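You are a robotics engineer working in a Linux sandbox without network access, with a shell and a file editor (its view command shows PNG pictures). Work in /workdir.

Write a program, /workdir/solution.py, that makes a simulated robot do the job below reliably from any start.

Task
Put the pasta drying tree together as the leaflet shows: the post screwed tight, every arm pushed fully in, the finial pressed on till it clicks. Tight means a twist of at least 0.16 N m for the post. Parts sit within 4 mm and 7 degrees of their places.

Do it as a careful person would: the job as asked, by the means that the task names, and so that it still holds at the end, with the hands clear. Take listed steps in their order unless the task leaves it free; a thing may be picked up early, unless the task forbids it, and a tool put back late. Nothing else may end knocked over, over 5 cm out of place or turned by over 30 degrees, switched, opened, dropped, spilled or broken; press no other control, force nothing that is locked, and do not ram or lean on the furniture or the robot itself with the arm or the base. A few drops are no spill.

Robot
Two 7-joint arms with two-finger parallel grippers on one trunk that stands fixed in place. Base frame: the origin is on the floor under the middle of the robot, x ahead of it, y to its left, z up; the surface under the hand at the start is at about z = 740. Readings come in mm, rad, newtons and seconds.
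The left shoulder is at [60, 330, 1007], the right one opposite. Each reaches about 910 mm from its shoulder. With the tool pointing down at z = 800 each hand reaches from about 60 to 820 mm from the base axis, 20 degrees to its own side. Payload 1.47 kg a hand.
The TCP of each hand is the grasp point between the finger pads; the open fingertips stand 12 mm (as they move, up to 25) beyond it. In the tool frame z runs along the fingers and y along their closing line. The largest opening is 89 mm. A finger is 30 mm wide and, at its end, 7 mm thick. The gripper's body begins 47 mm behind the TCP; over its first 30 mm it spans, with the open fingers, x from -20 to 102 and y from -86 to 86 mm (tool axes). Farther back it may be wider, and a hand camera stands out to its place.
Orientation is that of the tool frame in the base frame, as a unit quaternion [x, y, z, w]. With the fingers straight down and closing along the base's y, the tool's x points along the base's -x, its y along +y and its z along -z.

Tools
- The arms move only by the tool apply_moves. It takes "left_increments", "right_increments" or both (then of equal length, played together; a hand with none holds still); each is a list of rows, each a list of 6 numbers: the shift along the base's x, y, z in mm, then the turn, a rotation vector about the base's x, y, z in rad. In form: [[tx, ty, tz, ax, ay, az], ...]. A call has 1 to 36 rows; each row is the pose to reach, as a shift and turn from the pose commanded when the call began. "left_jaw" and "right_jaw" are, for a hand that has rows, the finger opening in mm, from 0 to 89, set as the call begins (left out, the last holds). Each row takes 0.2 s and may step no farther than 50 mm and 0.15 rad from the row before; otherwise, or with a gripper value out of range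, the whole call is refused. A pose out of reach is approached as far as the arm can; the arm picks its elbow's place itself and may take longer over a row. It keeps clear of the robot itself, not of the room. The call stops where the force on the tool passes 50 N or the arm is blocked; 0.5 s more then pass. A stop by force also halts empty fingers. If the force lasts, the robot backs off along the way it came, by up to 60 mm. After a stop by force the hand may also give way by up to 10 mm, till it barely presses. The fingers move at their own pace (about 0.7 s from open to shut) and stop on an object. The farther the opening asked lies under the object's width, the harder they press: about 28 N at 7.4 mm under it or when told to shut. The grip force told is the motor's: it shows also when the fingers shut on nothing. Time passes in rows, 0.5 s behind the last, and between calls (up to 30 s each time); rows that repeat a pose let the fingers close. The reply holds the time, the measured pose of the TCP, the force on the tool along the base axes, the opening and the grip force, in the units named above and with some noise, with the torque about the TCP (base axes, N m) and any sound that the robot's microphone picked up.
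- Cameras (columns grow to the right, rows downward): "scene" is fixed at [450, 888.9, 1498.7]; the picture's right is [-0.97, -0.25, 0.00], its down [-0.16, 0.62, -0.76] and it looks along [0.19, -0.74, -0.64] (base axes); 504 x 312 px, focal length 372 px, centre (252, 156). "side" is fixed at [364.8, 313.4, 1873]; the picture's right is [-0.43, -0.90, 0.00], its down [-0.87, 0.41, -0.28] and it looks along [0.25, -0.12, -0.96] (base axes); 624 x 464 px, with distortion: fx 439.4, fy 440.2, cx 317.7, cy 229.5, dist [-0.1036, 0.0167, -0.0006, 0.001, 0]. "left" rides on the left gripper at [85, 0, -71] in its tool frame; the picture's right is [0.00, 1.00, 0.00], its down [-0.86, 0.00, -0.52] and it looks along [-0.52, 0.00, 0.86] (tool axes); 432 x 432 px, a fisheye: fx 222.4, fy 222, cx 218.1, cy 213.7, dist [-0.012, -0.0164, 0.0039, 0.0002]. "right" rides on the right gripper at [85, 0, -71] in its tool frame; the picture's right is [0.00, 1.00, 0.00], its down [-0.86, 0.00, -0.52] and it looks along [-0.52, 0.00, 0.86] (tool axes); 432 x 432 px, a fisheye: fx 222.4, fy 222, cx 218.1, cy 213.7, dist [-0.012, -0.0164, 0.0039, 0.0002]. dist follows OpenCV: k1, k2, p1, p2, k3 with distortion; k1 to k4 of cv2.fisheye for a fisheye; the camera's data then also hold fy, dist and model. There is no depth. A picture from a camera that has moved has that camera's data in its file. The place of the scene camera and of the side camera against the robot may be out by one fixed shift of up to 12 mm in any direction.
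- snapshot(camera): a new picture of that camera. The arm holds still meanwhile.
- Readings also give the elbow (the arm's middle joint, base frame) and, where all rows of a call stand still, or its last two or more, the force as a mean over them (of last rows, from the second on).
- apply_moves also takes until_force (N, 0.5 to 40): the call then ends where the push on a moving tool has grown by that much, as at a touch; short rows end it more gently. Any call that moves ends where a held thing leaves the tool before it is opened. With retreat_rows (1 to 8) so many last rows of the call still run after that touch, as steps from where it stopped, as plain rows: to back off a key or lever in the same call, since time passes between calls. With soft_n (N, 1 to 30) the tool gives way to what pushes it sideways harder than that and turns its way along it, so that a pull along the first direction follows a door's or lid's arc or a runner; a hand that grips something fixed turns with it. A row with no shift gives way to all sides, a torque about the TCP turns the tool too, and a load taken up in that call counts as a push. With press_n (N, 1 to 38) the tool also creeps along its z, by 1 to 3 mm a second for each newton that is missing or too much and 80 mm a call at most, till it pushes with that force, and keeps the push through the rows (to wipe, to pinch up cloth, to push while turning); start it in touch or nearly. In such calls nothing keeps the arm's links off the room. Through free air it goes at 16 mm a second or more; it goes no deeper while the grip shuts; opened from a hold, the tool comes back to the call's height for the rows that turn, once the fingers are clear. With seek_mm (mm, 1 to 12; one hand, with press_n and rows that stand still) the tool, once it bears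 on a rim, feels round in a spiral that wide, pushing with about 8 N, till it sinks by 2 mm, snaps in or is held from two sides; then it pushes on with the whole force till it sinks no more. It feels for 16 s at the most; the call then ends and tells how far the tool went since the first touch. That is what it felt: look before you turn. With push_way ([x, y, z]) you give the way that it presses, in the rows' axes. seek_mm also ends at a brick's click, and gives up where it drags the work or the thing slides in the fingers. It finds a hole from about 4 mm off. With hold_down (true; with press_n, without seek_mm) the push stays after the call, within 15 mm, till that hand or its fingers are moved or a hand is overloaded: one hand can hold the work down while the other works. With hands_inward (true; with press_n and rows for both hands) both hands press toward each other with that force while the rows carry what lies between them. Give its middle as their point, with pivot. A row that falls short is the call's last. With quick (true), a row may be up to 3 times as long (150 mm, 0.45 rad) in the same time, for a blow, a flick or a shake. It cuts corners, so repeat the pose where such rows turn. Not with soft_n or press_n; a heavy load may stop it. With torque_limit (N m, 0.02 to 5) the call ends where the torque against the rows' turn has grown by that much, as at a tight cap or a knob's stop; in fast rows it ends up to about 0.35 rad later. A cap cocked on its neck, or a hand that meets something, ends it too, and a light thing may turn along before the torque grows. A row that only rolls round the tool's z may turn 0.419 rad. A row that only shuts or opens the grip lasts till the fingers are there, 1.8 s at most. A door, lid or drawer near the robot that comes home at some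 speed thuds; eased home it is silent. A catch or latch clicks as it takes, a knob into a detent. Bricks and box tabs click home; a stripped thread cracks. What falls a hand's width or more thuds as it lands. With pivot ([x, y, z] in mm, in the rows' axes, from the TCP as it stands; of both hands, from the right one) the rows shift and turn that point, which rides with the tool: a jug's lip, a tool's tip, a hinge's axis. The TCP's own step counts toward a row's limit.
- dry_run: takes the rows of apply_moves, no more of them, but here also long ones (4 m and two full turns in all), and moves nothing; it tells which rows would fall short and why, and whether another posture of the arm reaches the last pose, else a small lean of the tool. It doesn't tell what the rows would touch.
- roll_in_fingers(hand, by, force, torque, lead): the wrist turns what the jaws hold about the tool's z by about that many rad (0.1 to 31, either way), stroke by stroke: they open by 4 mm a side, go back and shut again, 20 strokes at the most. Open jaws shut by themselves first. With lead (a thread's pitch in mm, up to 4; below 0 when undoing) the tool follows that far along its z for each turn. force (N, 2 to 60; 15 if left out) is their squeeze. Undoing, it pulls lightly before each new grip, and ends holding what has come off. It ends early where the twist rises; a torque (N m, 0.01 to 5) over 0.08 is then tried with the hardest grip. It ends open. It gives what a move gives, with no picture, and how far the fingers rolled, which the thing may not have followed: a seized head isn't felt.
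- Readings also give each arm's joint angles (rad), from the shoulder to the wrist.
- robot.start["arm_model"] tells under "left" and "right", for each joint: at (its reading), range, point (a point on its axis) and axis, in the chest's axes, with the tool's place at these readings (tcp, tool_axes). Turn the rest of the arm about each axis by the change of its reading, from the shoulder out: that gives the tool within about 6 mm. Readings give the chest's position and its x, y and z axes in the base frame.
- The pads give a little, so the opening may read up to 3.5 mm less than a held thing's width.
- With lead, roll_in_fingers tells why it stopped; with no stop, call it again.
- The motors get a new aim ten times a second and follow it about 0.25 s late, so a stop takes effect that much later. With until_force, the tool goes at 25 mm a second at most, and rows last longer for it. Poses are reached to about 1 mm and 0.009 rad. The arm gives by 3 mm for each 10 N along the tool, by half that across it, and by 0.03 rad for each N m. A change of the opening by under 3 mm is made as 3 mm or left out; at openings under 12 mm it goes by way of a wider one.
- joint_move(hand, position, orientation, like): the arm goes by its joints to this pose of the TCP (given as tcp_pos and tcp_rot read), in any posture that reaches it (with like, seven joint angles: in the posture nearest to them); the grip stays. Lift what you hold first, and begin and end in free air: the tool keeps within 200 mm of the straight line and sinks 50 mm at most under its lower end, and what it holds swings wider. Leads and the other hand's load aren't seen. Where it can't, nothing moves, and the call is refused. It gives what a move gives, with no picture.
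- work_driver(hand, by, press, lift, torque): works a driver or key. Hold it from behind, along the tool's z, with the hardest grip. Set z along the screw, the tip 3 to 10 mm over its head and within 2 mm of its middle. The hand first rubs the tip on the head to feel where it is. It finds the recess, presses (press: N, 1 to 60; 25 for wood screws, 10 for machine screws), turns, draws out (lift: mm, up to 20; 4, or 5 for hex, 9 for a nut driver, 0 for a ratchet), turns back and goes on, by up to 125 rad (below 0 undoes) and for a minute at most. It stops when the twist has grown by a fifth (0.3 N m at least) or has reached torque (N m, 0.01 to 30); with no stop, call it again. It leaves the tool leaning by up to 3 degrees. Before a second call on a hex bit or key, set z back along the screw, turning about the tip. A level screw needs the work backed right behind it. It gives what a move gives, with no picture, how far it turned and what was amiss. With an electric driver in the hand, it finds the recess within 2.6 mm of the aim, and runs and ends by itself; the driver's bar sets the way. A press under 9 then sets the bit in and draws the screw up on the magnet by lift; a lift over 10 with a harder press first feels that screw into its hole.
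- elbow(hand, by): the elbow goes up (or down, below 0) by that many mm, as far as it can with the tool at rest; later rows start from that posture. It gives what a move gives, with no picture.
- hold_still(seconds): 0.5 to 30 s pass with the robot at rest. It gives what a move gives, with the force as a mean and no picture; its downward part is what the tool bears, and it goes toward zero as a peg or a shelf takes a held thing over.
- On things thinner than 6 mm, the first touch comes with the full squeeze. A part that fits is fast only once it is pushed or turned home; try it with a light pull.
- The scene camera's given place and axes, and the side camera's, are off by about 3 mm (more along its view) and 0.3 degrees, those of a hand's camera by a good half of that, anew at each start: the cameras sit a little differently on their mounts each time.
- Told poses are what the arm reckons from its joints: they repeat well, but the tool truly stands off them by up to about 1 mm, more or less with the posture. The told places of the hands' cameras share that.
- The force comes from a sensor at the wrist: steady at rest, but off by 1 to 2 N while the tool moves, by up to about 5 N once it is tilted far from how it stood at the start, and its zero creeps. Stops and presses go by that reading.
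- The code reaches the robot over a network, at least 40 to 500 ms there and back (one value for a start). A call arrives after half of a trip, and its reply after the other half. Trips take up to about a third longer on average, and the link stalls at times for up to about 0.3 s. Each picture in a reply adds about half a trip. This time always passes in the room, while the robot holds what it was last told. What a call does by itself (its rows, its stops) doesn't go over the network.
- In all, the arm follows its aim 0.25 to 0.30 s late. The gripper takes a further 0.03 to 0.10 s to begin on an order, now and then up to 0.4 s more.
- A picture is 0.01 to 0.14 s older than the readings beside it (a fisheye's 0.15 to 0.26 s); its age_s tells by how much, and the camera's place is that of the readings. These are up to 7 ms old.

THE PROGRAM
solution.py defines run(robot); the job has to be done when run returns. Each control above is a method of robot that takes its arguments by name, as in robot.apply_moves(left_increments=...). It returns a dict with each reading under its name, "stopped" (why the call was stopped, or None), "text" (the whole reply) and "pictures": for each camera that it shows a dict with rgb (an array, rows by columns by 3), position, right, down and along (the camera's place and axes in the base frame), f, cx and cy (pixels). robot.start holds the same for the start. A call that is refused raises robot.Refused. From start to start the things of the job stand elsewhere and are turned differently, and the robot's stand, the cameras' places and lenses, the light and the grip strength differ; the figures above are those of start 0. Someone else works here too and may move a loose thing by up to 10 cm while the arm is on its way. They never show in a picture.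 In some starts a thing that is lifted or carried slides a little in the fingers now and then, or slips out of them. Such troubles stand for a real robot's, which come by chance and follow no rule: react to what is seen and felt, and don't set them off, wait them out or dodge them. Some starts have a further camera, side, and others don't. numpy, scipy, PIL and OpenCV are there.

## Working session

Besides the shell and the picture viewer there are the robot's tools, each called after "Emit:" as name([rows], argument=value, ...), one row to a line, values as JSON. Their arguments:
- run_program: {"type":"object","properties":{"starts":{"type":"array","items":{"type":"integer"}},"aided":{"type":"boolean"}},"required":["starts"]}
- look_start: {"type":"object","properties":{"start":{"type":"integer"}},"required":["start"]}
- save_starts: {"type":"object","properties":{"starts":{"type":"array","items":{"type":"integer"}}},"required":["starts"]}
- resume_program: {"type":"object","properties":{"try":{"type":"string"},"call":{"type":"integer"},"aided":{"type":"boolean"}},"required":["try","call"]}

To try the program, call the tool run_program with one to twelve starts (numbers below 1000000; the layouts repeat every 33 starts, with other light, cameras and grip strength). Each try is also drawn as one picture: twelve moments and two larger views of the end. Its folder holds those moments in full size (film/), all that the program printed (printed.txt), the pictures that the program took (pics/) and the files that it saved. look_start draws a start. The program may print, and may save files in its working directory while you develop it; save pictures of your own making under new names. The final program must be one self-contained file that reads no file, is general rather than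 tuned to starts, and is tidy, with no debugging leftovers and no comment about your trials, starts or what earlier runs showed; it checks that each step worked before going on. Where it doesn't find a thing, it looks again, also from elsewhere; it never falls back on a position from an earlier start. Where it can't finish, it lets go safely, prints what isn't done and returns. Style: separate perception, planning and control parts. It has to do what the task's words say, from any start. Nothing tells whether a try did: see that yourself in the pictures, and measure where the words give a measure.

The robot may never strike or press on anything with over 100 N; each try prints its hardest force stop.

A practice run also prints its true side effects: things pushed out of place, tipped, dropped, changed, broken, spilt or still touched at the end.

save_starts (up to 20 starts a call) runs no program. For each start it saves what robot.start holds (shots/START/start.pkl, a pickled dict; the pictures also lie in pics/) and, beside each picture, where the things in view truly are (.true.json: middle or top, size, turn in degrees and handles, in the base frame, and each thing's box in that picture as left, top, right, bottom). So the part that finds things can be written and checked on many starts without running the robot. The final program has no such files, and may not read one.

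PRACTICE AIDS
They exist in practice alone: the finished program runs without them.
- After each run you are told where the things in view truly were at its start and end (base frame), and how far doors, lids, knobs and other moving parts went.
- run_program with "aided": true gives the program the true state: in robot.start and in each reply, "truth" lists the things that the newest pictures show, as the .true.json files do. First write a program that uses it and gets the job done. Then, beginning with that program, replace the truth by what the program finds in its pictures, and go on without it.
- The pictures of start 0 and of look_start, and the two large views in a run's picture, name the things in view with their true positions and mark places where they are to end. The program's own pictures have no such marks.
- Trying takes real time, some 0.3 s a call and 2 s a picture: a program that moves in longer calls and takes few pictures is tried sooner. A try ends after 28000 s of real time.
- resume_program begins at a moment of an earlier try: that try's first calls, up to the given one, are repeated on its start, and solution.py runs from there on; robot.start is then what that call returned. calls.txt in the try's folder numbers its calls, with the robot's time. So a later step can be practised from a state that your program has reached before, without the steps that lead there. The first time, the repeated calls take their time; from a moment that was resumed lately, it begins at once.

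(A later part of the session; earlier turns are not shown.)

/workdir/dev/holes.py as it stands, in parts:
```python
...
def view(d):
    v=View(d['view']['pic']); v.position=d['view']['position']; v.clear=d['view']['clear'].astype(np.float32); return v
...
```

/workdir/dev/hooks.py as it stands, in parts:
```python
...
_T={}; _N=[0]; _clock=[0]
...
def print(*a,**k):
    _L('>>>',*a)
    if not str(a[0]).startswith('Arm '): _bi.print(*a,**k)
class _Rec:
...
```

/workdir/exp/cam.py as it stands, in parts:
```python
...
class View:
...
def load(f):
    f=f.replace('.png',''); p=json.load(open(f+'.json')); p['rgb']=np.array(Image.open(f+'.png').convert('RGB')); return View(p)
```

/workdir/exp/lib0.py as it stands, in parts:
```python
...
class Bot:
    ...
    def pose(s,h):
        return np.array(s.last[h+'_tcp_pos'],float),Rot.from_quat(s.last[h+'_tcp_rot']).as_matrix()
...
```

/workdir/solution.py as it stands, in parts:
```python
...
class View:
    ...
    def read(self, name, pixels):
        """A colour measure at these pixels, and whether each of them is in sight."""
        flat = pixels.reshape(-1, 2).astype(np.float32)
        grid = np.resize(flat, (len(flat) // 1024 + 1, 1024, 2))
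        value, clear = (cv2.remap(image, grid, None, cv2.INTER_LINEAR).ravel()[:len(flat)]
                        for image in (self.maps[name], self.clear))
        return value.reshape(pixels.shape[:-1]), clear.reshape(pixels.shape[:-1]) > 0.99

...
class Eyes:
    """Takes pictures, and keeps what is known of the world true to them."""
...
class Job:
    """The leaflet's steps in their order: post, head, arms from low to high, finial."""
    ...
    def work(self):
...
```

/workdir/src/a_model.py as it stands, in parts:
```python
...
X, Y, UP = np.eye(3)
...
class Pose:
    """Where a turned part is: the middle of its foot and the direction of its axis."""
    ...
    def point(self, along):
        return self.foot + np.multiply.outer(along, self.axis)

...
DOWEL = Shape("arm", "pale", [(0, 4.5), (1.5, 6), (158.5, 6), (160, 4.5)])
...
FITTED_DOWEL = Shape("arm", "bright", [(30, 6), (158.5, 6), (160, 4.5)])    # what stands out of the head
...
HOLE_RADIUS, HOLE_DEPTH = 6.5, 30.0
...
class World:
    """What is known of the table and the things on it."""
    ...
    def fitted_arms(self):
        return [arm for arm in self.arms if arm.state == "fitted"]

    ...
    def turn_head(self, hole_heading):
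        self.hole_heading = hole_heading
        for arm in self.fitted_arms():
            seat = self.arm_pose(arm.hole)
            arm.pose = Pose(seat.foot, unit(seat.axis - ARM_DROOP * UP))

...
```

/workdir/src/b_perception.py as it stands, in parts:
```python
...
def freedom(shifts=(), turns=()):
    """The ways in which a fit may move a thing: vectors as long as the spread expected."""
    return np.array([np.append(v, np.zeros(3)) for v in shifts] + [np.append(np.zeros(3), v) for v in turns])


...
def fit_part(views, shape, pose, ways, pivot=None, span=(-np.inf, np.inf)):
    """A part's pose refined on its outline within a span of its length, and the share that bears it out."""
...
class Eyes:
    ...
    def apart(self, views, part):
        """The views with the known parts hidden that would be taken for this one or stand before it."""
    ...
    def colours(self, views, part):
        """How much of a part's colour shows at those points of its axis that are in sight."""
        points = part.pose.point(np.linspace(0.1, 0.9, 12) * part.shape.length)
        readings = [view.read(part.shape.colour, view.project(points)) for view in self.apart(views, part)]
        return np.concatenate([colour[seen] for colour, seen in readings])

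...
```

```bash
cd /workdir/runs/035_start79; ls -la; grep -n "== look_over" log.txt | head -3; awk -F'[][ ]' '$2>=378 && $2<=412' log.txt | cut -c1-210 | head -150
```

```text
total 1724
drwxr-xr-x  2 agent agent    4096 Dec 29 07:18 .
drwxr-xr-x 88 agent agent    4096 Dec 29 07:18 ..
-rw-r--r--  1 agent agent   14638 Jan  1  1970 calls.txt
-rw-r--r--  1 agent agent 1533835 Jan  1  1970 film.png
-rw-r--r--  1 agent agent   69533 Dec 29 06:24 log.txt
-rw-r--r--  1 agent agent     644 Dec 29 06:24 printed.txt
-rw-r--r--  1 agent agent  128970 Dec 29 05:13 solution.py
536:[383 633] == look_over
[378 627]   L 5 [ 533.4   59.3 1041.4] F [-1.   6.5  1.7] Tz -0.14 w 11.5 press_=7  
[379 629]   L 1 [ 533.    60.5 1041.2] F [-0.5 -0.8 -0.7] Tz 0.04 w 29.4  
[380 630]   L 3 [ 533.8   65.7 1072.4] F [-0.7 -0.9 -0.9] Tz 0.05 w 29.4  
[381 631]   L 2 [ 535.9   72.8 1073.7] F [-0.5 -0.9 -0.8] Tz 0.03 w 29.4  
[382 633]   L 6 [ 624.3  124.7 1088.4] F [-0.7 -0.6 -0.9] Tz 0.06 w 29.4  
[383 633]   snap left
[383 633]     fit arm share 1.00 moved [-0.  0.  0.] turn 0.6 at [ 517.3  -49.7 1023.5] ERR [-0.6  2.6 -3.1]
[383 633]     arm 7 -3.2
[383 633] >>> Arm 8 is in its hole.
[383 633] == look_over
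[384 634]   R 1 [ 516.7  -41.6 1041.9] F [-0.1  0.  -0.3] Tz 0.01 w 60.2  
[385 635]   R 3 [ 516.5  -39.9 1083.3] F [ 0.3  0.  -0.2] Tz 0.0 w 60.2  
[386 637]   L 1 [ 624.1  124.5 1088.4] F [-0.7 -1.  -1. ] Tz 0.05 w 0.0  
[387 638]   R 1 [ 516.6  -40.1 1083.2] F [ 0.1  0.1 -0.3] Tz 0.0 w 0.0  
[388 641]   R J [ 353.9 -289.9 1145.1] F [-0.3  0.1  0.5] Tz 0.01 w 0.0   Jerr 0.01
[389 642]   L J [ 536.    23.7 1132.5] F [-0.3 -0.7 -0.6] Tz 0.01 w 0.0   Jerr 0.01
[390 643]   L 1 [ 535.8   23.4 1133.3] F [-0.4 -0.6 -0.7] Tz 0.01 w 0.0  
[391 643]   snap left
[391 643]     armpattern 218 was 217 [0.1 0.1 0.3 0.3 0.5 0.  0.  0.4]
[391 643]     fit arm share 1.00 moved [-0.1 -0.1  0. ] turn 0.6 at [523.9 -48.  943.5] ERR [ 1.9 -2.1 -1.1]
[391 643]     arm 2 2.0
[391 643]     fit arm share 1.00 moved [-0.1  0.1  0. ] turn 0.4 at [525.6 -35.2 911.5] ERR [ 2.8 -0.4 -0.1]
[391 643]     arm 0 1.4
[391 643]     fit arm share 1.00 moved [0.  0.3 0. ] turn 0.1 at [509.6 -39.3 927.5] ERR [ 0.9 -0.9 -1.1]
[391 643]     arm 1 1.1
[391 643]     fit arm share 1.00 moved [-0.4  0.   0. ] turn 0.3 at [519.3 -31.8 959.5] ERR [ 1.5 -1.  -0.1]
[391 643]     arm 3 None
[391 643]     fit arm share 1.00 moved [0.1 0.  0. ] turn 1.7 at [ 513.1  -33.6 1007.5] ERR [ 1.8 -1.5 -1.1]
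[391 643]     arm 6 0.2
[391 643]     fit arm share 0.00 moved [0. 0. 0.] turn 0.0 at [ 517.4  -49.7 1023.5] ERR [-0.2 -1.4 -1.1]
[391 643]     arm 7 None
[391 643]     fit arm share 1.00 moved [0.1 0.7 0. ] turn 0.6 at [527.5 -41.3 991.5] ERR [ 2.4 -1.  -1.1]
[391 643]     arm 5 1.6
[391 643]     fit arm share 1.00 moved [-0.  0.  0.] turn 0.9 at [511.4 -46.2 975.5] ERR [ 0.6 -1.6 -1.1]
[391 643]     arm 4 1.3
[391 643]     survey {2: 1.5, 0: 1.5, 1: 1.5, 6: 0.7, 5: 1.3, 4: 1.3} ERR [ 1.3 -1.4  0. ]
[392 646]   L J [ 353.7  290.8 1145.2] F [0.  1.6 2.4] Tz -0.12 w 0.0   Jerr 0.01
[393 649]   R J [ 460.4  -74.7 1133.4] F [-0.3 -0.1  0.1] Tz 0.01 w 0.0   Jerr 0.02
[394 650]   R 1 [ 460.9  -73.2 1133.6] F [-0.1 -0.1  0.1] Tz 0.02 w 0.0  
[395 650]   snap right
[395 650]     armpattern 218 was 218 [0.3 0.  0.4 0.4 0.3 0.5 0.1 0.5]
[395 650]     fit arm share 1.00 moved [0.2 0.2 0. ] turn 0.6 at [524.  -47.3 943.5] ERR [ 2.  -1.4 -1.1]
[395 650]     arm 2 1.8
[395 650]     fit arm share 0.00 moved [0. 0. 0.] turn 0.0 at [525.4 -34.9 911.5] ERR [ 3.  -0.6 -0.1]
[395 650]     arm 0 None
[395 650]     fit arm share 1.00 moved [0.2 1.2 0. ] turn 0.3 at [509.5 -38.  927.5] ERR [ 0.7  0.2 -1.1]
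[395 650]     arm 1 -0.2
[395 650]     fit arm share 1.00 moved [-0.6  0.1  0. ] turn 0.6 at [518.8 -31.4 959.5] ERR [ 0.5 -0.5 -0.1]
[395 650]     arm 3 None
[395 650]     fit arm share 1.00 moved [0.2 0.2 0. ] turn 2.0 at [ 513.   -33.  1007.5] ERR [ 1.5 -1.1 -1.1]
[395 650]     arm 6 -1.3
[395 650]     fit arm share 1.00 moved [-0.7  0.1  0. ] turn 1.0 at [ 516.4  -49.2 1023.5] ERR [ 0.2 -1.1 -1.1]
[395 650]     arm 7 -0.0
[395 650]     fit arm share 1.00 moved [0.2 1.9 0. ] turn 0.5 at [527.4 -39.6 991.5] ERR [ 2.3  0.5 -1.1]
[395 650]     arm 5 1.0
[395 650]     fit arm share 1.00 moved [-0.8  1.   0. ] turn 1.2 at [510.3 -44.8 975.5] ERR [-0.2 -0.5 -1.1]
[395 650]     arm 4 0.6
[395 650]     survey {2: 0.5, 1: 0.5, 6: 0.0, 7: -1.1, 5: 0.3, 4: 0.3} ERR [ 0.7 -0.2  0. ]
[396 652]   R J [ 353.6 -290.8 1145.8] F [-0.2  0.1 -0.4] Tz 0.0 w 0.0   Jerr 0.01
[397 654]   L J [ 460.2   -6.5 1133.6] F [-0.3  1.1  2.6] Tz -0.06 w 0.0   Jerr 0.03
[398 655]   L 1 [ 460.2   -6.5 1133.2] F [-0.4  1.   2.5] Tz -0.05 w 0.0  
[399 655]   snap left
[399 655]     armpattern 218 was 218 [0.2 0.1 0.4 0.3 0.3 0.5 0.  0.4]
[399 655]     fit arm share 1.00 moved [0.8 0.6 0. ] turn 0.6 at [524.  -45.7 943.5] ERR [ 2.   0.3 -1.1]
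[399 655]     arm 2 None
[399 655]     fit arm share 1.00 moved [ 0.2 -0.2  0. ] turn 0.2 at [525.  -33.9 911.5] ERR [ 2.4  0.6 -0.1]
[399 655]     arm 0 0.3
[399 655]     fit arm share 1.00 moved [0.1 0.6 0. ] turn 0.1 at [508.9 -37.4 927.5] ERR [ 0.1  1.  -1.1]
[399 655]     arm 1 2.5
[399 655]     fit arm share 1.00 moved [ 1.1 -0.1  0. ] turn 0.3 at [520.  -30.4 959.5] ERR [ 2.2  0.4 -0.1]
[399 655]     arm 3 None
[399 655]     fit arm share 1.00 moved [1.1 0.8 0. ] turn 1.8 at [ 513.3  -31.2 1007.5] ERR [ 1.9  0.8 -1.1]
[399 655]     arm 6 0.8
[399 655]     fit arm share 1.00 moved [ 1.2 -0.2  0. ] turn 0.8 at [ 517.8  -48.3 1023.5] ERR [ 1.3 -0.1 -1.1]
[399 655]     arm 7 1.7
[399 655]     fit arm share 1.00 moved [0.1 1.  0. ] turn 0.4 at [526.8 -39.3 991.5] ERR [ 1.6  0.6 -1.1]
[399 655]     arm 5 None
[399 655]     fit arm share 1.00 moved [ 0.3 -0.3  0. ] turn 1.1 at [510.8 -45.  975.5] ERR [ 0.2 -0.5 -1.1]
[399 655]     arm 4 2.4
[399 655]     survey {0: 1.5, 1: 1.5, 6: 0.5, 7: 1.1, 4: 1.1} ERR [1.8 0.3 0. ]
[399 655] >>> Setback: an arm has not stayed in its hole.
[399 655] == take_stock
[400 657]   L J [ 353.6  290.5 1145.1] F [-0.2  1.2  2.4] Tz -0.09 w 0.0   Jerr 0.01
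[401 657]   snap left
[402 657]   snap right
[402 657]     find arm 760 | 0.97 [ 488.9 -632.3] ERR [ -18.1 -522.3 -197. ] | 0.92 [ 589.  -632.2] ERR [  82.  -522.2 -197. ]
[402 657]     find arm 746 | 1.03 [ 497.8 -641.9] ERR [  -9.2 -531.9 -211. ] | 0.87 [ 609.6 -642.2] ERR [ 102.6 -532.2 -211. ]
[402 657]     find arm 772 | 0.95 [ 496.4 -624.4] ERR [ -10.6 -514.4 -185. ] | 0.88 [ 626.7 -624.4] ERR [ 119.7 -514.4 -185. ]
[403 657]   snap scene
[403 657]     find arm 760
[403 657]     find arm 746
[403 657]     find arm 772
[404 657]   snap side
[404 657]     find arm 760 | 1.90 [ 560.8 -193.4] ERR [ 101.8 -110.4 -149. ] | 0.66 [ 684.5 -629.9] ERR [ 177.5 -519.9 -197. ]
[404 657]     find arm 746 | 1.90 [ 564.6 -199.5] ERR [ 105.6 -116.5 -163. ] | 0.60 [ 640.1 -640.7] ERR [ 133.1 -530.7 -211. ]
[404 657]     find arm 772 | 1.90 [ 557.7 -188. ] ERR [  98.7 -105.  -137. ] | 0.64 [ 678.3 -620.5] ERR [ 171.3 -510.5 -185. ]
[404 657]     armpattern 219 was 218 [0.2 0.2 0.2 0.1 0.4 0.2 0.2]
[404 657] == inspect
[405 662]   R J [ 538.2 -212.5  842.4] F [-0.4 -6.5 30.2] Tz 0.29 w 0.0   Jerr 0.07
[406 662]   snap right
[407 664]   R J [ 634.1 -232.6  828.2] F [-0.2  0.1  5.4] Tz -0.01 w 0.0   Jerr 0.02
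[408 664]   snap right
[408 664]     fit arm share 0.00 moved [ 1.4 -0.3  0. ] turn 3.8 at [ 549.8 -272.7  760. ] ERR [  43.  -56. -151.]
[408 664]     find arm 760
[408 664]     triangulated arm [ 560.8 -193.4  760. ] [15.6 98.8  0. ] ERR [  46.8  -56.4 -151. ]
[408 664] == fit_arm
[408 664] == shift
[408 664] GRASP right arm [ 560.8 -193.4  760. ] tilt 0 drop 9 sense 1 cost 0.5
[409 666]   R J [ 558.5 -315.5  948.6] F [ 0.1 -0.2 -0.3] Tz 0.01 w 0.0  HEARD thud, thud, thud Jerr 0.04
[410 668]   R J [ 560.7 -193.1  839.7] F [-0.1 -0.1 -0.1] Tz 0.0 w 0.0   Jerr 0.02
[411 668]   R 1 [ 560.6 -192.9  839.7] F [-0.3  0.  -0.2] Tz 0.0 w 28.2  
[412 670]   R 2 [ 560.3 -193.2  826. ] F [-0.1  0.   0.1] Tz 0.0 w 28.2  
```

```bash
cd /workdir/runs/035_start73; ls -la; grep -n ">>>" log.txt | cut -c1-150 | head -40
```

```text
total 1668
drwxr-xr-x  2 agent agent    4096 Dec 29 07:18 .
drwxr-xr-x 88 agent agent    4096 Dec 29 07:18 ..
-rw-r--r--  1 agent agent   14189 Jan  1  1970 calls.txt
-rw-r--r--  1 agent agent 1465783 Jan  1  1970 film.png
-rw-r--r--  1 agent agent   81837 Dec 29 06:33 log.txt
-rw-r--r--  1 agent agent     540 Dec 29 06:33 printed.txt
-rw-r--r--  1 agent agent  128970 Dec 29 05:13 solution.py
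52:[26 52] >>> Setback: the post slipped out of the fingers.
181:[111 228] >>> The post is tight, at 0.36 N m.
274:[177 355] >>> Arm 1 is in its hole.
315:[207 408] >>> Arm 2 is in its hole.
356:[237 460] >>> Arm 3 is in its hole.
397:[267 513] >>> Arm 4 is in its hole.
449:[306 588] >>> Arm 5 is in its hole.
494:[336 641] >>> Arm 6 is in its hole.
539:[366 696] >>> Arm 7 is in its hole.
577:[393 744] >>> Arm 8 is in its hole.
641:[416 784] >>> Setback: the finial slipped out of the fingers.
700:[431 819] >>> Setback: the finial is not where it was.
769:[456 860] >>> Setback: the finial cannot be found.
825:[468 890] >>> Setback: the finial is not where it was.
894:[493 932] >>> Setback: the finial cannot be found.
985:[520 986] >>> Setback: the finial is not where it was.
1055:[546 1029] >>> Setback: the finial cannot be found.
1123:[570 1069] >>> Setback: the finial cannot be found.
1191:[594 1111] >>> Setback: the finial cannot be found.
1259:[618 1154] >>> Setback: the finial cannot be found.
1262:[619 1157] >>> Not done: the finial is not on the head; the finial has not clicked.
```

```bash
cd /workdir/runs/035_start73; awk -F'[][ ]' '$2>=400 && $2<=432' log.txt | grep -v "fit arm share\|   arm [0-9]" | cut -c1-230 | head -110; cat printed.txt
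```

```text
[400 756]   L 1 [ 531.9   62.9 1133.7] F [-0.9 -1.5  0.4] Tz 0.07 w 0.0  
[401 756]   snap left
[401 756]     armpattern 237 was 236 [0.5 0.2 0.6 0.2 0.5 0.3 0.  0.5]
[401 756]     survey {4: 0.8, 2: 0.6, 6: -0.3, 5: 0.5, 1: 0.7, 3: 0.7, 0: 1.2} ERR [-0.2 -1.4  0. ]
[402 760]   L J [ 353.1  290.7 1145.4] F [-0.1 -5.   1.7] Tz 0.37 w 0.0   Jerr 0.01
[403 762]   R J [ 492.   -33.2 1133.3] F [0.  0.  0.2] Tz 0.0 w 0.0   Jerr 0.0
[404 764]   R 1 [ 491.4  -32.2 1133.3] F [ 0.1 -0.1  0.3] Tz 0.01 w 0.0  
[405 764]   snap right
[405 764]     armpattern 236 was 237 [0.6 0.2 0.5 0.1 0.6 0.5 0.6 0.4]
[405 764]     survey {4: -1.2, 2: -0.7, 6: -0.9, 1: -0.6, 3: 0.3, 7: 1.6, 0: 0.5} ERR [-0.3 -0.4  0. ]
[405 764] == fit_finial
[405 764] GRASP left finial [440.5 181.6 758. ] tilt 0 drop 11 sense 0 cost 1.2
[406 767]   R J [ 353.7 -290.7 1145.3] F [0.5 0.1 0.2] Tz 0.01 w 0.0   Jerr 0.01
[407 769]   L J [440.3 181.3 839.6] F [-0.5 -0.8  0.2] Tz -0.02 w 0.0   Jerr 0.02
[408 771]   L 1 [440.5 181.3 839.8] F [-0.3 -0.8  0.1] Tz -0.02 w 55.7  
[409 772]   L 2 [440.3 181.6 828.2] F [-0.7 -0.7  0.3] Tz -0.01 w 55.7  
[410 772]   snap left
[410 772]     fit finial share 0.98 moved [-1.1  0.3  0. ] turn 0.0 at [439.5 181.9 740. ] ERR [ 0.5 -0.1  0. ]
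[411 774]   L 2 [440.3 181.6 828.2] F [-0.7 -0.8  0.2] Tz -0.01 w 55.7  
[412 778]   L 15 [439.2 181.8 777.6] F [-0.6 -0.4  0.3] Tz 0.0 w 55.7 until_=4  
[413 779]   L 1 [439.2 181.8 777.8] F [-0.6 -0.3  0.5] Tz -0.01 w 31.6  
[414 780]   L 2 [439.3 181.5 795.9] F [-0.3  0.  -0.4] Tz -0.02 w 31.6  
[415 782]   L 3 [440.3 181.4 840. ] F [-0.1  0.2  0. ] Tz -0.01 w 31.6  
[416 784]   L J [526.4 371.6 988.9] F [-0.4 -1.5  0.2] Tz 0.03 w 0.0 STOP stopped (left hand): the held thing left the tool; the commanded pose  HEARD thud Jerr 0.01
[416 784] >>> Setback: the finial slipped out of the fingers.
[416 784] == take_stock
[417 786]   L 1 [526.3 371.5 988.8] F [-0.5 -1.6  0.3] Tz 0.03 w 50.1  
[418 789]   L J [ 353.3  290.3 1146. ] F [ 0.  -5.5  1.5] Tz 0.39 w 50.1   Jerr 0.01
[419 789]   snap left
[420 789]   snap right
[420 789]     find finial 758
[420 789]     find finial 756 | 0.89 [691.8 -34.2] ERR [ 209.8 -796.2    0. ]
[420 789]     find finial 784
[420 789]     find finial 782
[421 789]   snap scene
[421 789]     find finial 758
[421 789]     find finial 756 | 1.64 [ 761.2 -314.1] ERR [  279.2 -1076.1     0. ]
[421 789]     find finial 784
[421 789]     find finial 782
[421 789]     armpattern 236 was 236 [0.2 0.3 0.3 0.4 0.2 0.2 0.4 0.2]
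[421 789] == inspect
[422 794]   R J [ 681.9 -280.4  825.8] F [ 0.4 -0.1  0.3] Tz 0.02 w 0.0   Jerr 0.02
[423 794]   snap right
[424 796]   R J [ 728.5 -312.2  896.7] F [0.4 0.1 0.2] Tz 0.0 w 0.0   Jerr 0.01
[425 797]   R J [ 768.6 -347.1  825.3] F [0.  0.2 0. ] Tz -0.02 w 0.0   Jerr 0.04
[426 797]   snap right
[426 797]     fit finial share 0.00 moved [0. 0. 0.] turn 0.0 at [ 750.3 -328.3  756. ] ERR [  279.2 -1076.1     0. ]
[426 797]     fit finial share 0.00 moved [0. 0. 0.] turn 0.0 at [ 758.9 -331.9  756. ] ERR [  279.2 -1076.1     0. ]
[426 797]     fit finial share 0.00 moved [0. 0. 0.] turn 0.0 at [ 768.1 -330.7  756. ] ERR [  279.2 -1076.1     0. ]
[426 797]     fit finial share 0.00 moved [0. 0. 0.] turn 0.0 at [ 775.5 -325.   756. ] ERR [  279.2 -1076.1     0. ]
[426 797]     fit finial share 0.00 moved [0. 0. 0.] turn 0.0 at [ 779.1 -316.4  756. ] ERR [  279.2 -1076.1     0. ]
[426 797]     fit finial share 0.00 moved [0. 0. 0.] turn 0.0 at [ 777.9 -307.2  756. ] ERR [  279.2 -1076.1     0. ]
[426 797]     fit finial share 0.00 moved [0. 0. 0.] turn 0.0 at [ 772.2 -299.8  756. ] ERR [  279.2 -1076.1     0. ]
[426 797]     fit finial share 0.00 moved [0. 0. 0.] turn 0.0 at [ 763.6 -296.2  756. ] ERR [  279.2 -1076.1     0. ]
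[426 797]     fit finial share 0.00 moved [0. 0. 0.] turn 0.0 at [ 754.4 -297.4  756. ] ERR [  279.2 -1076.1     0. ]
[426 797]     fit finial share 0.00 moved [0. 0. 0.] turn 0.0 at [ 747.  -303.1  756. ] ERR [  279.2 -1076.1     0. ]
[426 797]     fit finial share 0.00 moved [0. 0. 0.] turn 0.0 at [ 743.4 -311.7  756. ] ERR [  279.2 -1076.1     0. ]
[426 797]     fit finial share 0.00 moved [0. 0. 0.] turn 0.0 at [ 744.6 -321.   756. ] ERR [  279.2 -1076.1     0. ]
[426 797]     find finial 756
[426 797]     find finial 758
[426 797]     find finial 756
[426 797]     triangulated finial [ 761.2 -314.1  756. ] [60.9 79.3  0. ] ERR [  279.2 -1076.1     0. ]
[426 797] == fit_finial
[426 797] == shift
[426 797] GRASP right finial [ 761.2 -314.1  756. ] tilt -22 drop 11 sense 1 cost 2.7
[427 814]   R J [ 769.8 -317.   886. ] F [ 0.5 -0.1 -0.3] Tz -0.01 w 0.0   Jerr 0.01
[428 816]   R J [ 748.5 -280.5  842.8] F [ 0.5 -0.1 -0.1] Tz -0.04 w 0.0   Jerr 0.01
[429 818]   R 1 [ 748.5 -280.9  842.9] F [ 0.4 -0.3 -0.2] Tz -0.03 w 85.7  
[430 819]   R 2 [ 752.4 -287.1  822.4] F [ 0.4  0.  -0.1] Tz -0.03 w 85.7  
[431 819]   snap right
[431 819]     fit finial share 0.00 moved [0. 0. 0.] turn 0.0 at [ 750.3 -328.3  756. ] ERR [  279.2 -1076.1     0. ]
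[431 819]     fit finial share 0.00 moved [0. 0. 0.] turn 0.0 at [ 758.9 -331.9  756. ] ERR [  279.2 -1076.1     0. ]
[431 819]     fit finial share 0.00 moved [0. 0. 0.] turn 0.0 at [ 768.1 -330.7  756. ] ERR [  279.2 -1076.1     0. ]
[431 819]     fit finial share 0.00 moved [0. 0. 0.] turn 0.0 at [ 775.5 -325.   756. ] ERR [  279.2 -1076.1     0. ]
[431 819]     fit finial share 0.00 moved [0. 0. 0.] turn 0.0 at [ 779.1 -316.4  756. ] ERR [  279.2 -1076.1     0. ]
[431 819]     fit finial share 0.00 moved [0. 0. 0.] turn 0.0 at [ 777.9 -307.2  756. ] ERR [  279.2 -1076.1     0. ]
[431 819]     fit finial share 0.00 moved [0. 0. 0.] turn 0.0 at [ 772.2 -299.8  756. ] ERR [  279.2 -1076.1     0. ]
[431 819]     fit finial share 0.00 moved [0. 0. 0.] turn 0.0 at [ 763.6 -296.2  756. ] ERR [  279.2 -1076.1     0. ]
[431 819]     fit finial share 0.00 moved [0. 0. 0.] turn 0.0 at [ 754.4 -297.4  756. ] ERR [  279.2 -1076.1     0. ]
[431 819]     fit finial share 0.00 moved [0. 0. 0.] turn 0.0 at [ 747.  -303.1  756. ] ERR [  279.2 -1076.1     0. ]
[431 819]     fit finial share 0.00 moved [0. 0. 0.] turn 0.0 at [ 743.4 -311.7  756. ] ERR [  279.2 -1076.1     0. ]
[431 819]     fit finial share 0.00 moved [0. 0. 0.] turn 0.0 at [ 744.6 -321.   756. ] ERR [  279.2 -1076.1     0. ]
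[431 819]     find finial 756
[431 819] >>> Setback: the finial is not where it was.
[431 819] == take_stock
[432 821]   R 2 [ 748.6 -281.3  843.2] F [ 0.4 -0.1 -0.3] Tz -0.04 w 85.7  
Setback: the post slipped out of the fingers.
The post is tight, at 0.36 N m.
Setback: the finial slipped out of the fingers.
Setback: the finial is not where it was.
Setback: the finial cannot be found.
Setback: the finial is not where it was.
Setback: the finial cannot be found.
Setback: the finial is not where it was.
Setback: the finial cannot be found.
Setback: the finial cannot be found.
Setback: the finial cannot be found.
Setback: the finial cannot be found.
Not done: the finial is not on the head; the finial has not clicked.
```

View /workdir/runs/035_start73/film.png

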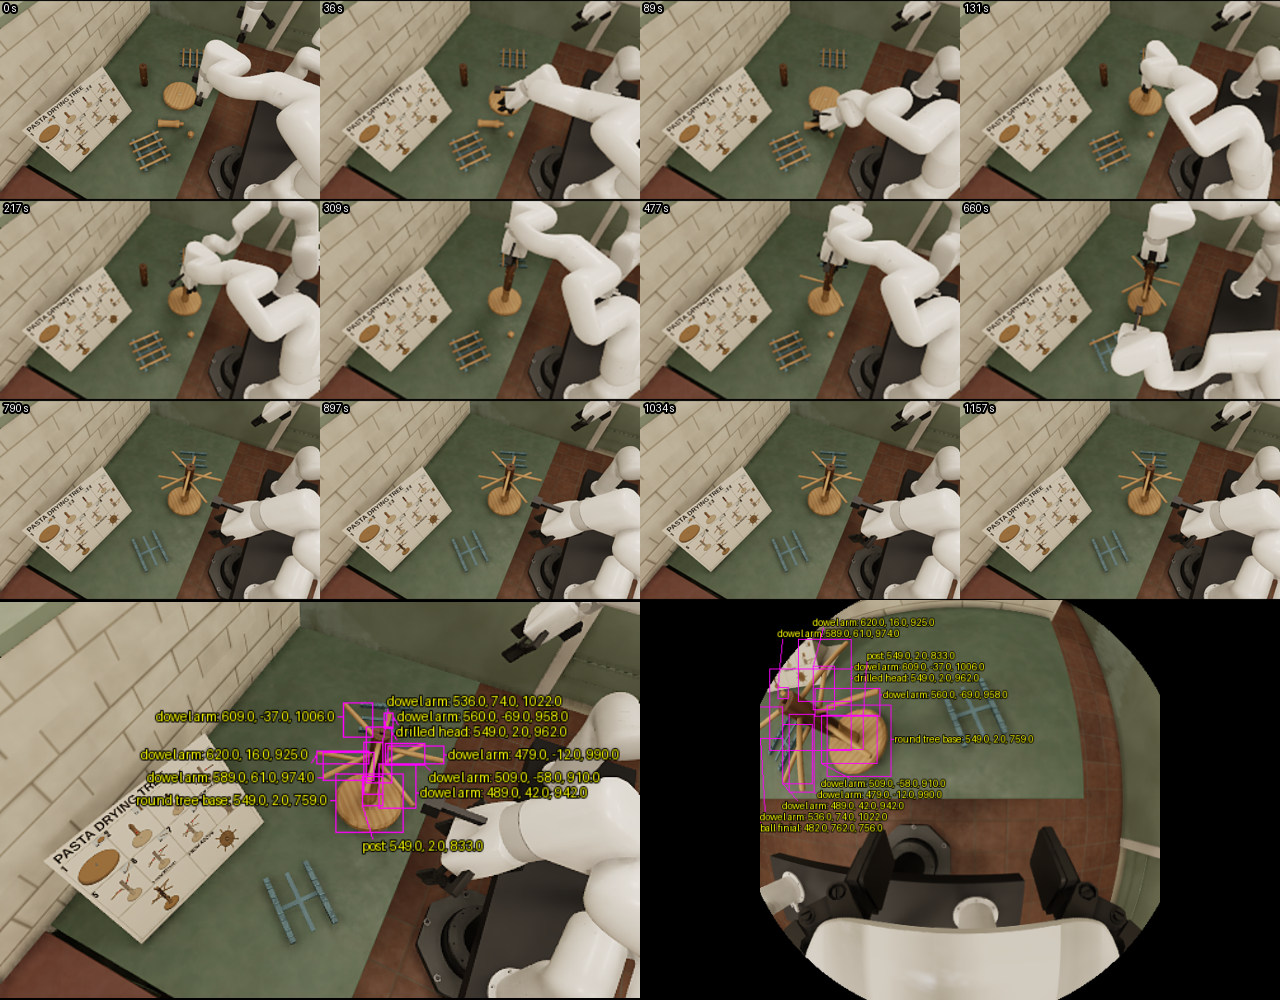

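View /workdir/runs/035_start79/film.png

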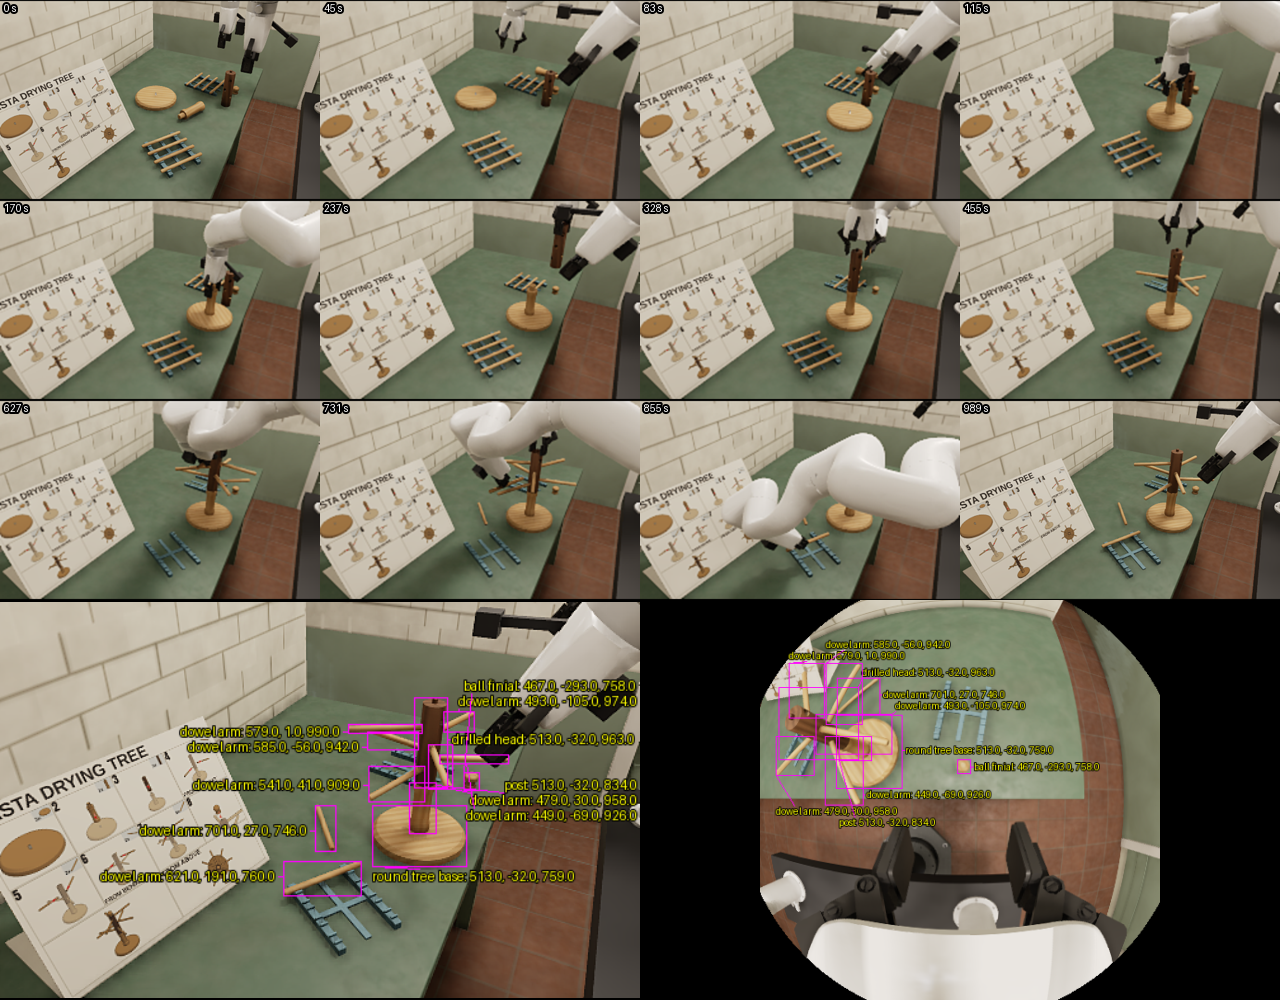

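```bash
cd /workdir/dev; ls; cat g_held.py; cat replay.py; cat common.py; cat ed.py; ls -la ../runs/03[45]*/rec.pkl | awk '{print $5, $9}'; ls /tmp/*.pkl /tmp/src_* 2>/dev/null | head; cat ../build.sh
```

```text
colstat.py
common.py
dbg_set.py
dbg_travel.py
ed.py
g2.py
g_held.py
g_look.py
grab.py
grab2.py
holes.py
hooks.py
layouts.pkl
lk.py
mklay.py
mock.py
prof.py
rec.py
replay.py
show.py
slips.py
stress_a.json
stress_pin.json
t_balls.py
t_bind.py
t_cal.py
t_creep.py
t_end.py
t_end2.py
t_fin.py
t_fin2.py
t_fin3.py
t_find.py
t_fit.py
t_head.py
t_head2.py
t_head3.py
t_held.py
t_held2.py
t_held3.py
t_hole.py
t_hole2.py
t_look.py
t_look2.py
t_look3.py
t_look4.py
t_mount.py
t_mount2.py
t_mount3.py
t_mount4.py
t_mount5.py
t_near.py
t_near2.py
t_near3.py
t_reach.py
t_ref.py
t_ref2.py
t_stud.py
t_tq.py
verdict.py
import sys,types,pickle,numpy as np,copy,io,contextlib
out=[]
for run in sys.argv[2:]:
    src=open(f'/workdir/runs/{run}/solution.py').read().split('exec(compile(open("/workdir/dev/hooks.py")')[0]
    M=types.ModuleType('M'); sys.modules['M']=M; exec(compile(src,'sol','exec'),M.__dict__); exec(compile(open('/workdir/dev/hooks.py').read(),'hooks','exec'),M.__dict__)
    M._T['logfile']='/tmp/replay_%s.log'%sys.argv[1]
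    mh=M.Eyes.measure_held
    def g(s,hand,view,touched=False,mh=mh,M=M,run=run):
        if hand.part.shape is M.DOWEL:
            v=s.apart([view],hand.part)[0]; p=hand.held_pose
            rec=dict(run=run,n=M._N[0],pic=M._T['pic'],pos=view.position,clear=view.clear>0.5,masked=v.clear>0.5,foot=p.foot,axis=p.axis,R=hand.rotation,p=hand.position,touched=touched,
                     truth=[t for t in M._T['all'] if 'arm' in t['name']])
            mh(s,hand,view,touched); p=hand.held_pose; rec['after']=(p.foot,p.axis); out.append(rec)
        else: mh(s,hand,view,touched)
    M.Eyes.measure_held=g
    try:
        with contextlib.redirect_stdout(io.StringIO()): M.Job(M._Rec(None,run)).work()
    except SystemExit as e: print(run,e)
    print(run,len(out),flush=True)
pickle.dump(out,open('/tmp/held_%s.pkl'%sys.argv[1],'wb'))
# python3 replay.py RUN n1 n2 ... : replays with the run's own solution.py and draws the fits made after those calls
import sys,types,cv2,numpy as np
from common import overlay,sheet
run=sys.argv[1]; want=[int(a) for a in sys.argv[2:] if a.isdigit()]; opt=dict(a.split('=') for a in sys.argv[2:] if '=' in a)
src=open(f'/workdir/runs/{run}/solution.py').read().split('exec(compile(open("/workdir/dev/hooks.py")')[0]
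M=types.ModuleType('M'); sys.modules['M']=M; exec(compile(src,'sol','exec'),M.__dict__); exec(compile(open('/workdir/dev/hooks.py').read(),'hooks','exec'),M.__dict__)
M._T['logfile']='/tmp/replay.log'; ims=[]; keep=[]
def show(n,views,shape,pose,r):
    if n in want and (shape.name==opt.get('shape',shape.name)) and not M._quiet[0]:
        v=views[0]; rgb=M._T['pic']['rgb']*(0.45+0.55*v.clear[...,None]); keep.append((n,v,shape,pose,r))
        ims.append(overlay(rgb,v,[(shape,r[0],(0,255,0)),(shape,pose,(255,0,255))],int(opt.get('size',200)),int(opt.get('sc',2)),at=r[0].point(float(opt['at'])) if 'at' in opt else None))
M._T['show']=show
job=None
try:
    job=M.Job(M._Rec(None,run,max(want))); job.work()
except SystemExit as e: print(e)
if ims: sheet(ims,int(opt.get('nc',4)))
import os,sys,json,pickle,glob,time
import numpy as np
from PIL import Image
np.set_printoptions(precision=2,suppress=True,linewidth=200)
import types
S=types.ModuleType('S'); sys.modules['S']=S
for f in sorted(glob.glob('/workdir/src/[a-e]_*.py')): exec(compile(open(f).read(),f,'exec'),S.__dict__)
globals().update({k:v for k,v in S.__dict__.items() if not k.startswith('__')})
def start(s): return pickle.load(open(f'/workdir/shots/{s}/start.pkl','rb'))
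def things(s):
    T={}
    for f in sorted(glob.glob(f'/workdir/shots/{s}/pics/*.true.json')):
        for t in json.load(open(f))['things']: T[(t['name'],tuple(t['centre']))]=t
    return list(T.values())
def tool(d,h): return Rotation.from_quat(d[h+'_tcp_rot']).as_matrix(),np.array(d[h+'_tcp_pos'],float)
def pic(f):
    f=f.replace('.png',''); p=json.load(open(f+'.json')); p['rgb']=np.array(Image.open(f+'.png').convert('RGB')); return p
NAMES={'round tree base':BASE,'post':POST,'drilled head':HEAD,'ball finial':FINIAL,'dowel arm':DOWEL}
def tpose(t):
    sh=NAMES[t['name']]; c=np.array(t['centre'],float)
    if t['tilt']<10 and sh is not DOWEL: return Pose(at_height(c,t['foot_top_z'][0]),UP)
    a=level(np.radians(t['yaw'])); return Pose(c-a*sh.length/2,a)
def overlay(rgb,v,items,size=120,sc=3,gain=1.3,at=None):
    im=cv2.resize(np.clip(rgb*gain,0,255).astype(np.uint8),None,fx=sc,fy=sc,interpolation=cv2.INTER_CUBIC)
    for (shp,q,col) in items:
        P,N=v.contour(shp.clouds(q))
        for u in v.project(P): cv2.circle(im,tuple(((u+.5)*sc-.5).round().astype(int).tolist()),1,col,-1)
    if size is None: return im
    shp,q,_=items[0]; c=(v.project(q.point(shp.length/2) if at is None else at)*sc).astype(int); h=size*sc//2
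    im=np.pad(im,((h,h),(h,h),(0,0))); c=np.clip(c,0,[im.shape[1]-2*h,im.shape[0]-2*h]); return im[c[1]:c[1]+2*h,c[0]:c[0]+2*h]
def sheet(ims,nc,out='/workdir/v/m.png'):
    h=max(i.shape[0] for i in ims); w=max(i.shape[1] for i in ims); M=np.zeros((h*((len(ims)+nc-1)//nc),w*nc,3),np.uint8)
    for k,i in enumerate(ims): M[k//nc*h:k//nc*h+i.shape[0],k%nc*w:k%nc*w+i.shape[1]]=i
    Image.fromarray(M).save(out)
def handview(d,h,P=None):
    P=P or d['pictures'][h]; R,p=tool(d,h); e=find_camera_place([(P,R,p,88.7)])
    v=View(P); v.position=p+R@e; v.hide_balls(place_balls(np.vstack([finger_balls(88.7),BODY_BALLS]),R,p)); return v
class Ed:
    def __init__(s,p): s.p='/workdir/'+p
    def __call__(s,a,b):
        t=open(s.p).read(); assert t.count(a)>=1,('MISSING',a); open(s.p,'w').write(t.replace(a,b))
A,B,C,D,E,H,M=(Ed(p) for p in ('src/a_model.py','src/b_perception.py','src/c_planning.py','src/d_control.py','src/e_task.py','dev/hooks.py','dev/mock.py'))
33070055 ../runs/034_start61/rec.pkl
39971034 ../runs/034_start62/rec.pkl
36492672 ../runs/034_start63/rec.pkl
37675236 ../runs/034_start64/rec.pkl
34778189 ../runs/034_start67/rec.pkl
37063568 ../runs/034_start68/rec.pkl
38907952 ../runs/034_start69/rec.pkl
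40571942 ../runs/034_start70/rec.pkl
40526476 ../runs/034_start71/rec.pkl
35951450 ../runs/035_start74/rec.pkl
34222437 ../runs/035_start75/rec.pkl
34748961 ../runs/035_start76/rec.pkl
34815571 ../runs/035_start78/rec.pkl
34835312 ../runs/035_start80/rec.pkl
38259042 ../runs/035_start81/rec.pkl
38825824 ../runs/035_start82/rec.pkl
38300749 ../runs/035_start83/rec.pkl
/tmp/bind.pkl
/tmp/raw.pkl

/tmp/src_028:
a_model.py
b_perception.py
c_planning.py
d_control.py
e_task.py

#!/bin/sh
# ./build.sh -> clean solution.py ; ./build.sh dev -> with logging hooks
cd /workdir; cat src/[a-e]_*.py > solution.py
[ "$1" = dev ] && printf '\n\nexec(compile(open("/workdir/dev/hooks.py").read(), "hooks.py", "exec"))\n' >> solution.py
python3 -m py_compile solution.py && wc -l solution.py
```

```bash
cd /workdir/runs; for s in 77 81 84; do echo "=== $s"; grep -n -B9 "has to be taken in another way" 035_start$s/log.txt | cut -c1-190; done
```

```text
=== 77
606-[407 796]     fit arm share 1.00 moved [0.8 0.  0. ] turn 0.0 at [ 585.4    9.7 1007.5] ERR [ 0.6 -0.2 -1.1]
607-[407 796]     arm 6 -2.0
608-[407 796] >>> Arm 7 is in its hole.
609-[407 796] == fit_arm
610-[407 796] GRASP right arm [ 565.6 -356.3  757.5] tilt 45 drop 11 sense 1 cost 1.6
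611-[408 798]   R J [ 551.3 -414.2  842.4] F [0.  0.  0.3] Tz -0.01 w 29.6   Jerr 0.01
612-[409 800]   R 2 [ 552.9 -408.5  829.1] F [-0.3 -0.1  0.6] Tz -0.04 w 29.6  
613-[410 800]   snap right
614-[410 800]     fit arm share 1.00 moved [-0.4  1.   0. ] turn 0.0 at [ 546.7 -432.   770.8] ERR [ 0.3  0.6 -2.5]
615:[410 800] >>> Setback: the arm has to be taken in another way.
=== 81
486-[348 557]     fit arm share 1.00 moved [-0.4  0.   0. ] turn 0.4 at [ 539.8   -9.5 1007.5] ERR [-2.3  1.1 -2.1]
487-[348 557]     arm 6 -2.4
488-[348 557] >>> Arm 7 is in its hole.
489-[348 557] == fit_arm
490-[348 557] GRASP left arm [743.6 322.2 760. ] tilt 45 drop 11 sense -1 cost 2.5
491-[349 560]   L J [735.3 385.9 843. ] F [-1.7 -1.4 -0.6] Tz 0.21 w 29.6   Jerr 0.01
492-[350 562]   L 2 [737.8 379.1 826.9] F [-2.1 -1.5 -0.4] Tz 0.26 w 29.6  
493-[351 562]   snap left
494-[351 562]     fit arm share 0.98 moved [2.8 1.7 0. ] turn 0.1 at [727.7 246.2 760. ] ERR [-0.5 -1.1  0. ]
495:[351 562] >>> Setback: the arm has to be taken in another way.
=== 84
172-[106 197] == shift
173-[106 197] GRASP left head [842.2  69.4 761. ] tilt 60 drop 15 sense 1 cost 8.9
174-[107 207]   L J [803.3  43.3 850.8] F [0.4 0.  0.4] Tz 0.02 w 60.0   Jerr 0.02
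175-[108 209]   L 1 [803.2  43.5 850.4] F [0.3 0.1 0.5] Tz 0.0 w 86.0  
176-[109 210]   L 3 [814.7  49.3 828.6] F [0.4 0.9 0.4] Tz -0.1 w 86.0  
177-[110 210]   snap left
178-[110 210]     fit head share 0.91 moved [0.6 0.2 0. ] turn 0.0 at [761.9  98.6 761. ] ERR [-0.1 -1.4  0. ]
179-[110 210]     fit head share 0.91 moved [0.5 0.2 0. ] turn 0.0 at [914.3  43.9 761. ] ERR [-9.6  1.9  0. ]
180-[110 210]     fit head share 0.91 moved [-8.8  3.5  0. ] turn 0.0 at [914.3  43.9 761. ] ERR [-9.6  1.9  0. ]
181:[110 210] >>> Setback: the head has to be taken in another way.
--
189-[115 216] GRASP left head [833.4  72.9 761. ] tilt -22 drop 10 sense 1 cost 7.0
190-[116 220]   L J [ 616.4  174.6 1148.7] F [0.3 0.3 0.5] Tz -0.01 w 86.0   Jerr 0.02
191-[117 222]   L J [788.3  43.9 856.3] F [0.1 0.  0.2] Tz 0.01 w 86.0   Jerr 0.03
192-[118 223]   L 1 [788.6  44.1 856.7] F [0.2 0.1 0.3] Tz 0.0 w 68.1  
193-[119 225]   L 3 [797.   51.5 834.9] F [0.3 0.1 0.2] Tz 0.0 w 68.1  
194-[120 225]   snap left
195-[120 225]     fit head share 0.86 moved [-1.1  0.2  0. ] turn 0.1 at [913.2  44.  761. ] ERR [-10.8   2.    0. ]
196-[120 225]     fit head share 0.93 moved [-1.2 -0.1  0. ] turn 0.1 at [760.6  98.6 761. ] ERR [-1.4 -1.4  0. ]
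197-[120 225]     fit head share 0.93 moved [ 8.2 -3.4  0. ] turn 0.1 at [760.6  98.6 761. ] ERR [-1.4 -1.4  0. ]
198:[120 225] >>> Setback: the head has to be taken in another way.
```

```bash
cd /workdir/dev; cat > g_there.py <<'EOF'
import sys,types,pickle,numpy as np,copy,io,contextlib
out=[]
for run in sys.argv[2:]:
    src=open(f'/workdir/runs/{run}/solution.py').read().split('exec(compile(open("/workdir/dev/hooks.py")')[0]
    M=types.ModuleType('M'); sys.modules['M']=M; exec(compile(src,'sol','exec'),M.__dict__); exec(compile(open('/workdir/dev/hooks.py').read(),'hooks','exec'),M.__dict__)
    M._T['logfile']='/tmp/replay_%s.log'%sys.argv[1]
    la=M.Eyes.locate_arm; last=[None]
    def snap(s,view,kind,hole=None):
        w=s.world
        return dict(run=run,n=M._N[0],kind=kind,hole=hole,pic=M._T['pic'],pos=view.position,clear=view.clear>0.5,heading=w.hole_heading,base=w.base.pose.foot,
            parts=[(p.state,p.hole,None if p.pose is None else (p.pose.foot,p.pose.axis)) for p in w.kit],truth=M._T['all'])
    def g(s,view,arm,la=la,M=M,run=run,last=last):
        if last[0] is not view:
            last[0]=view; out.append(snap(s,view,'survey' if view.position[2]>1200 else 'see',arm.hole))
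        return la(s,view,arm)
    M.Eyes.locate_arm=g
    try:
        with contextlib.redirect_stdout(io.StringIO()): M.Job(M._Rec(None,run)).work()
    except SystemExit as e: print(run,e)
    print(run,len(out),flush=True)
    pickle.dump(out,open('/workdir/v/there_%s.pkl'%run,'wb')); out=[]
EOF
export OMP_NUM_THREADS=1
(python3 g_there.py a 034_start61 034_start62 034_start63 034_start64 034_start67 034_start68 034_start69 034_start70 034_start71 > /tmp/ga.txt 2>&1 &
python3 g_there.py b 035_start74 035_start75 035_start76 035_start78 035_start80 035_start81 035_start82 035_start83 > /tmp/gb.txt 2>&1 ; wait); cat /tmp/ga.txt /tmp/gb.txt
```

```text
034_start61 12
034_start62 12
034_start63 12
034_start64 12
034_start67 12
034_start68 12
034_start69 15
034_start70 12
034_start71 15
035_start74 12
035_start75 12
035_start76 12
035_start78 12
035_start80 12
035_start81 12
035_start82 12
035_start83 12
```

```bash
cd /workdir/dev; cat > th.py <<'EOF'
from common import *
def recs():
    for f in sorted(glob.glob('/workdir/v/there_*.pkl')):
        yield from pickle.load(open(f,'rb'))
def build(r):
    w=World()
    for p,(state,hole,pose) in zip(w.kit,r['parts']):
        p.state,p.hole,p.pose=state,hole,None if pose is None else Pose(*pose)
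    w.hole_heading=r['heading']
    v=View(r['pic']); v.position=r['pos']; v.clear=r['clear'].astype(np.float32)
    return w,Eyes(None,[],w),v
def with_arm(w,hole):
    for a in w.fitted_arms():
        if a.hole==hole: return a,True,lambda:None
    a=[a for a in w.arms if a.state!='fitted'][-1]; old=(a.state,a.hole,a.pose)
    a.state,a.hole='fitted',hole; w.turn_head(w.hole_heading)
    def undo(): a.state,a.hole,a.pose=old
    return a,False,undo
EOF
cat > t_there.py <<'EOF'
from th import *
rows=[]
for r in recs():
    w,e,v=build(r)
    for hole in range(8):
        a,there,undo=with_arm(w,hole)
        vv=e.apart([v],a)[0]
        pose,share=fit_part([vv],FITTED_DOWEL,a.pose,freedom([3*np.cross(UP,a.pose.axis)],[0.04*UP]),a.pose.point(HOLE_DEPTH/2),(HOLE_DEPTH+5,DOWEL.length-8))
        c=e.colours([v],a)
        rows.append((r['run'],r['n'],r['kind'],hole,hole==r['hole'],there,share,len(c),c.mean() if len(c) else np.nan))
        undo()
pickle.dump(rows,open('/workdir/v/there_rows.pk','wb'))
for kind in ('see','survey'):
  for there in (True,False):
    R=np.array([x[6:] for x in rows if x[2]==kind and x[5]==there],float)
    if not len(R): continue
    sight=R[:,1]>3; gone=sight&(R[:,2]<0.5)
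    print(kind,'there' if there else 'absent',len(R),'in sight',sight.sum(),'colour-gone',gone.sum(),'| share hist (in sight)',np.histogram(R[sight,0],[0,.01,.2,.4,.5,.6,.7,.8,.9,1.01])[0],'| of colour-gone',np.histogram(R[gone,0],[0,.01,.2,.4,.5,.6,.7,.8,.9,1.01])[0])
print([x for x in rows if x[5] and x[7]>3 and x[8]<0.5 and (x[2]=='survey' or x[4])])
EOF
OMP_NUM_THREADS=1 python3 t_there.py
```

```text
see there 604 in sight 541 colour-gone 0 | share hist (in sight) [ 19   0   0   0   0   1   3  11 507] | of colour-gone [0 0 0 0 0 0 0 0 0]
see absent 476 in sight 305 colour-gone 270 | share hist (in sight) [283   8  13   0   0   1   0   0   0] | of colour-gone [250   8  11   0   0   1   0   0   0]
survey there 600 in sight 539 colour-gone 0 | share hist (in sight) [ 12   0   0   0   0   1   0   0 526] | of colour-gone [0 0 0 0 0 0 0 0 0]
[]
```

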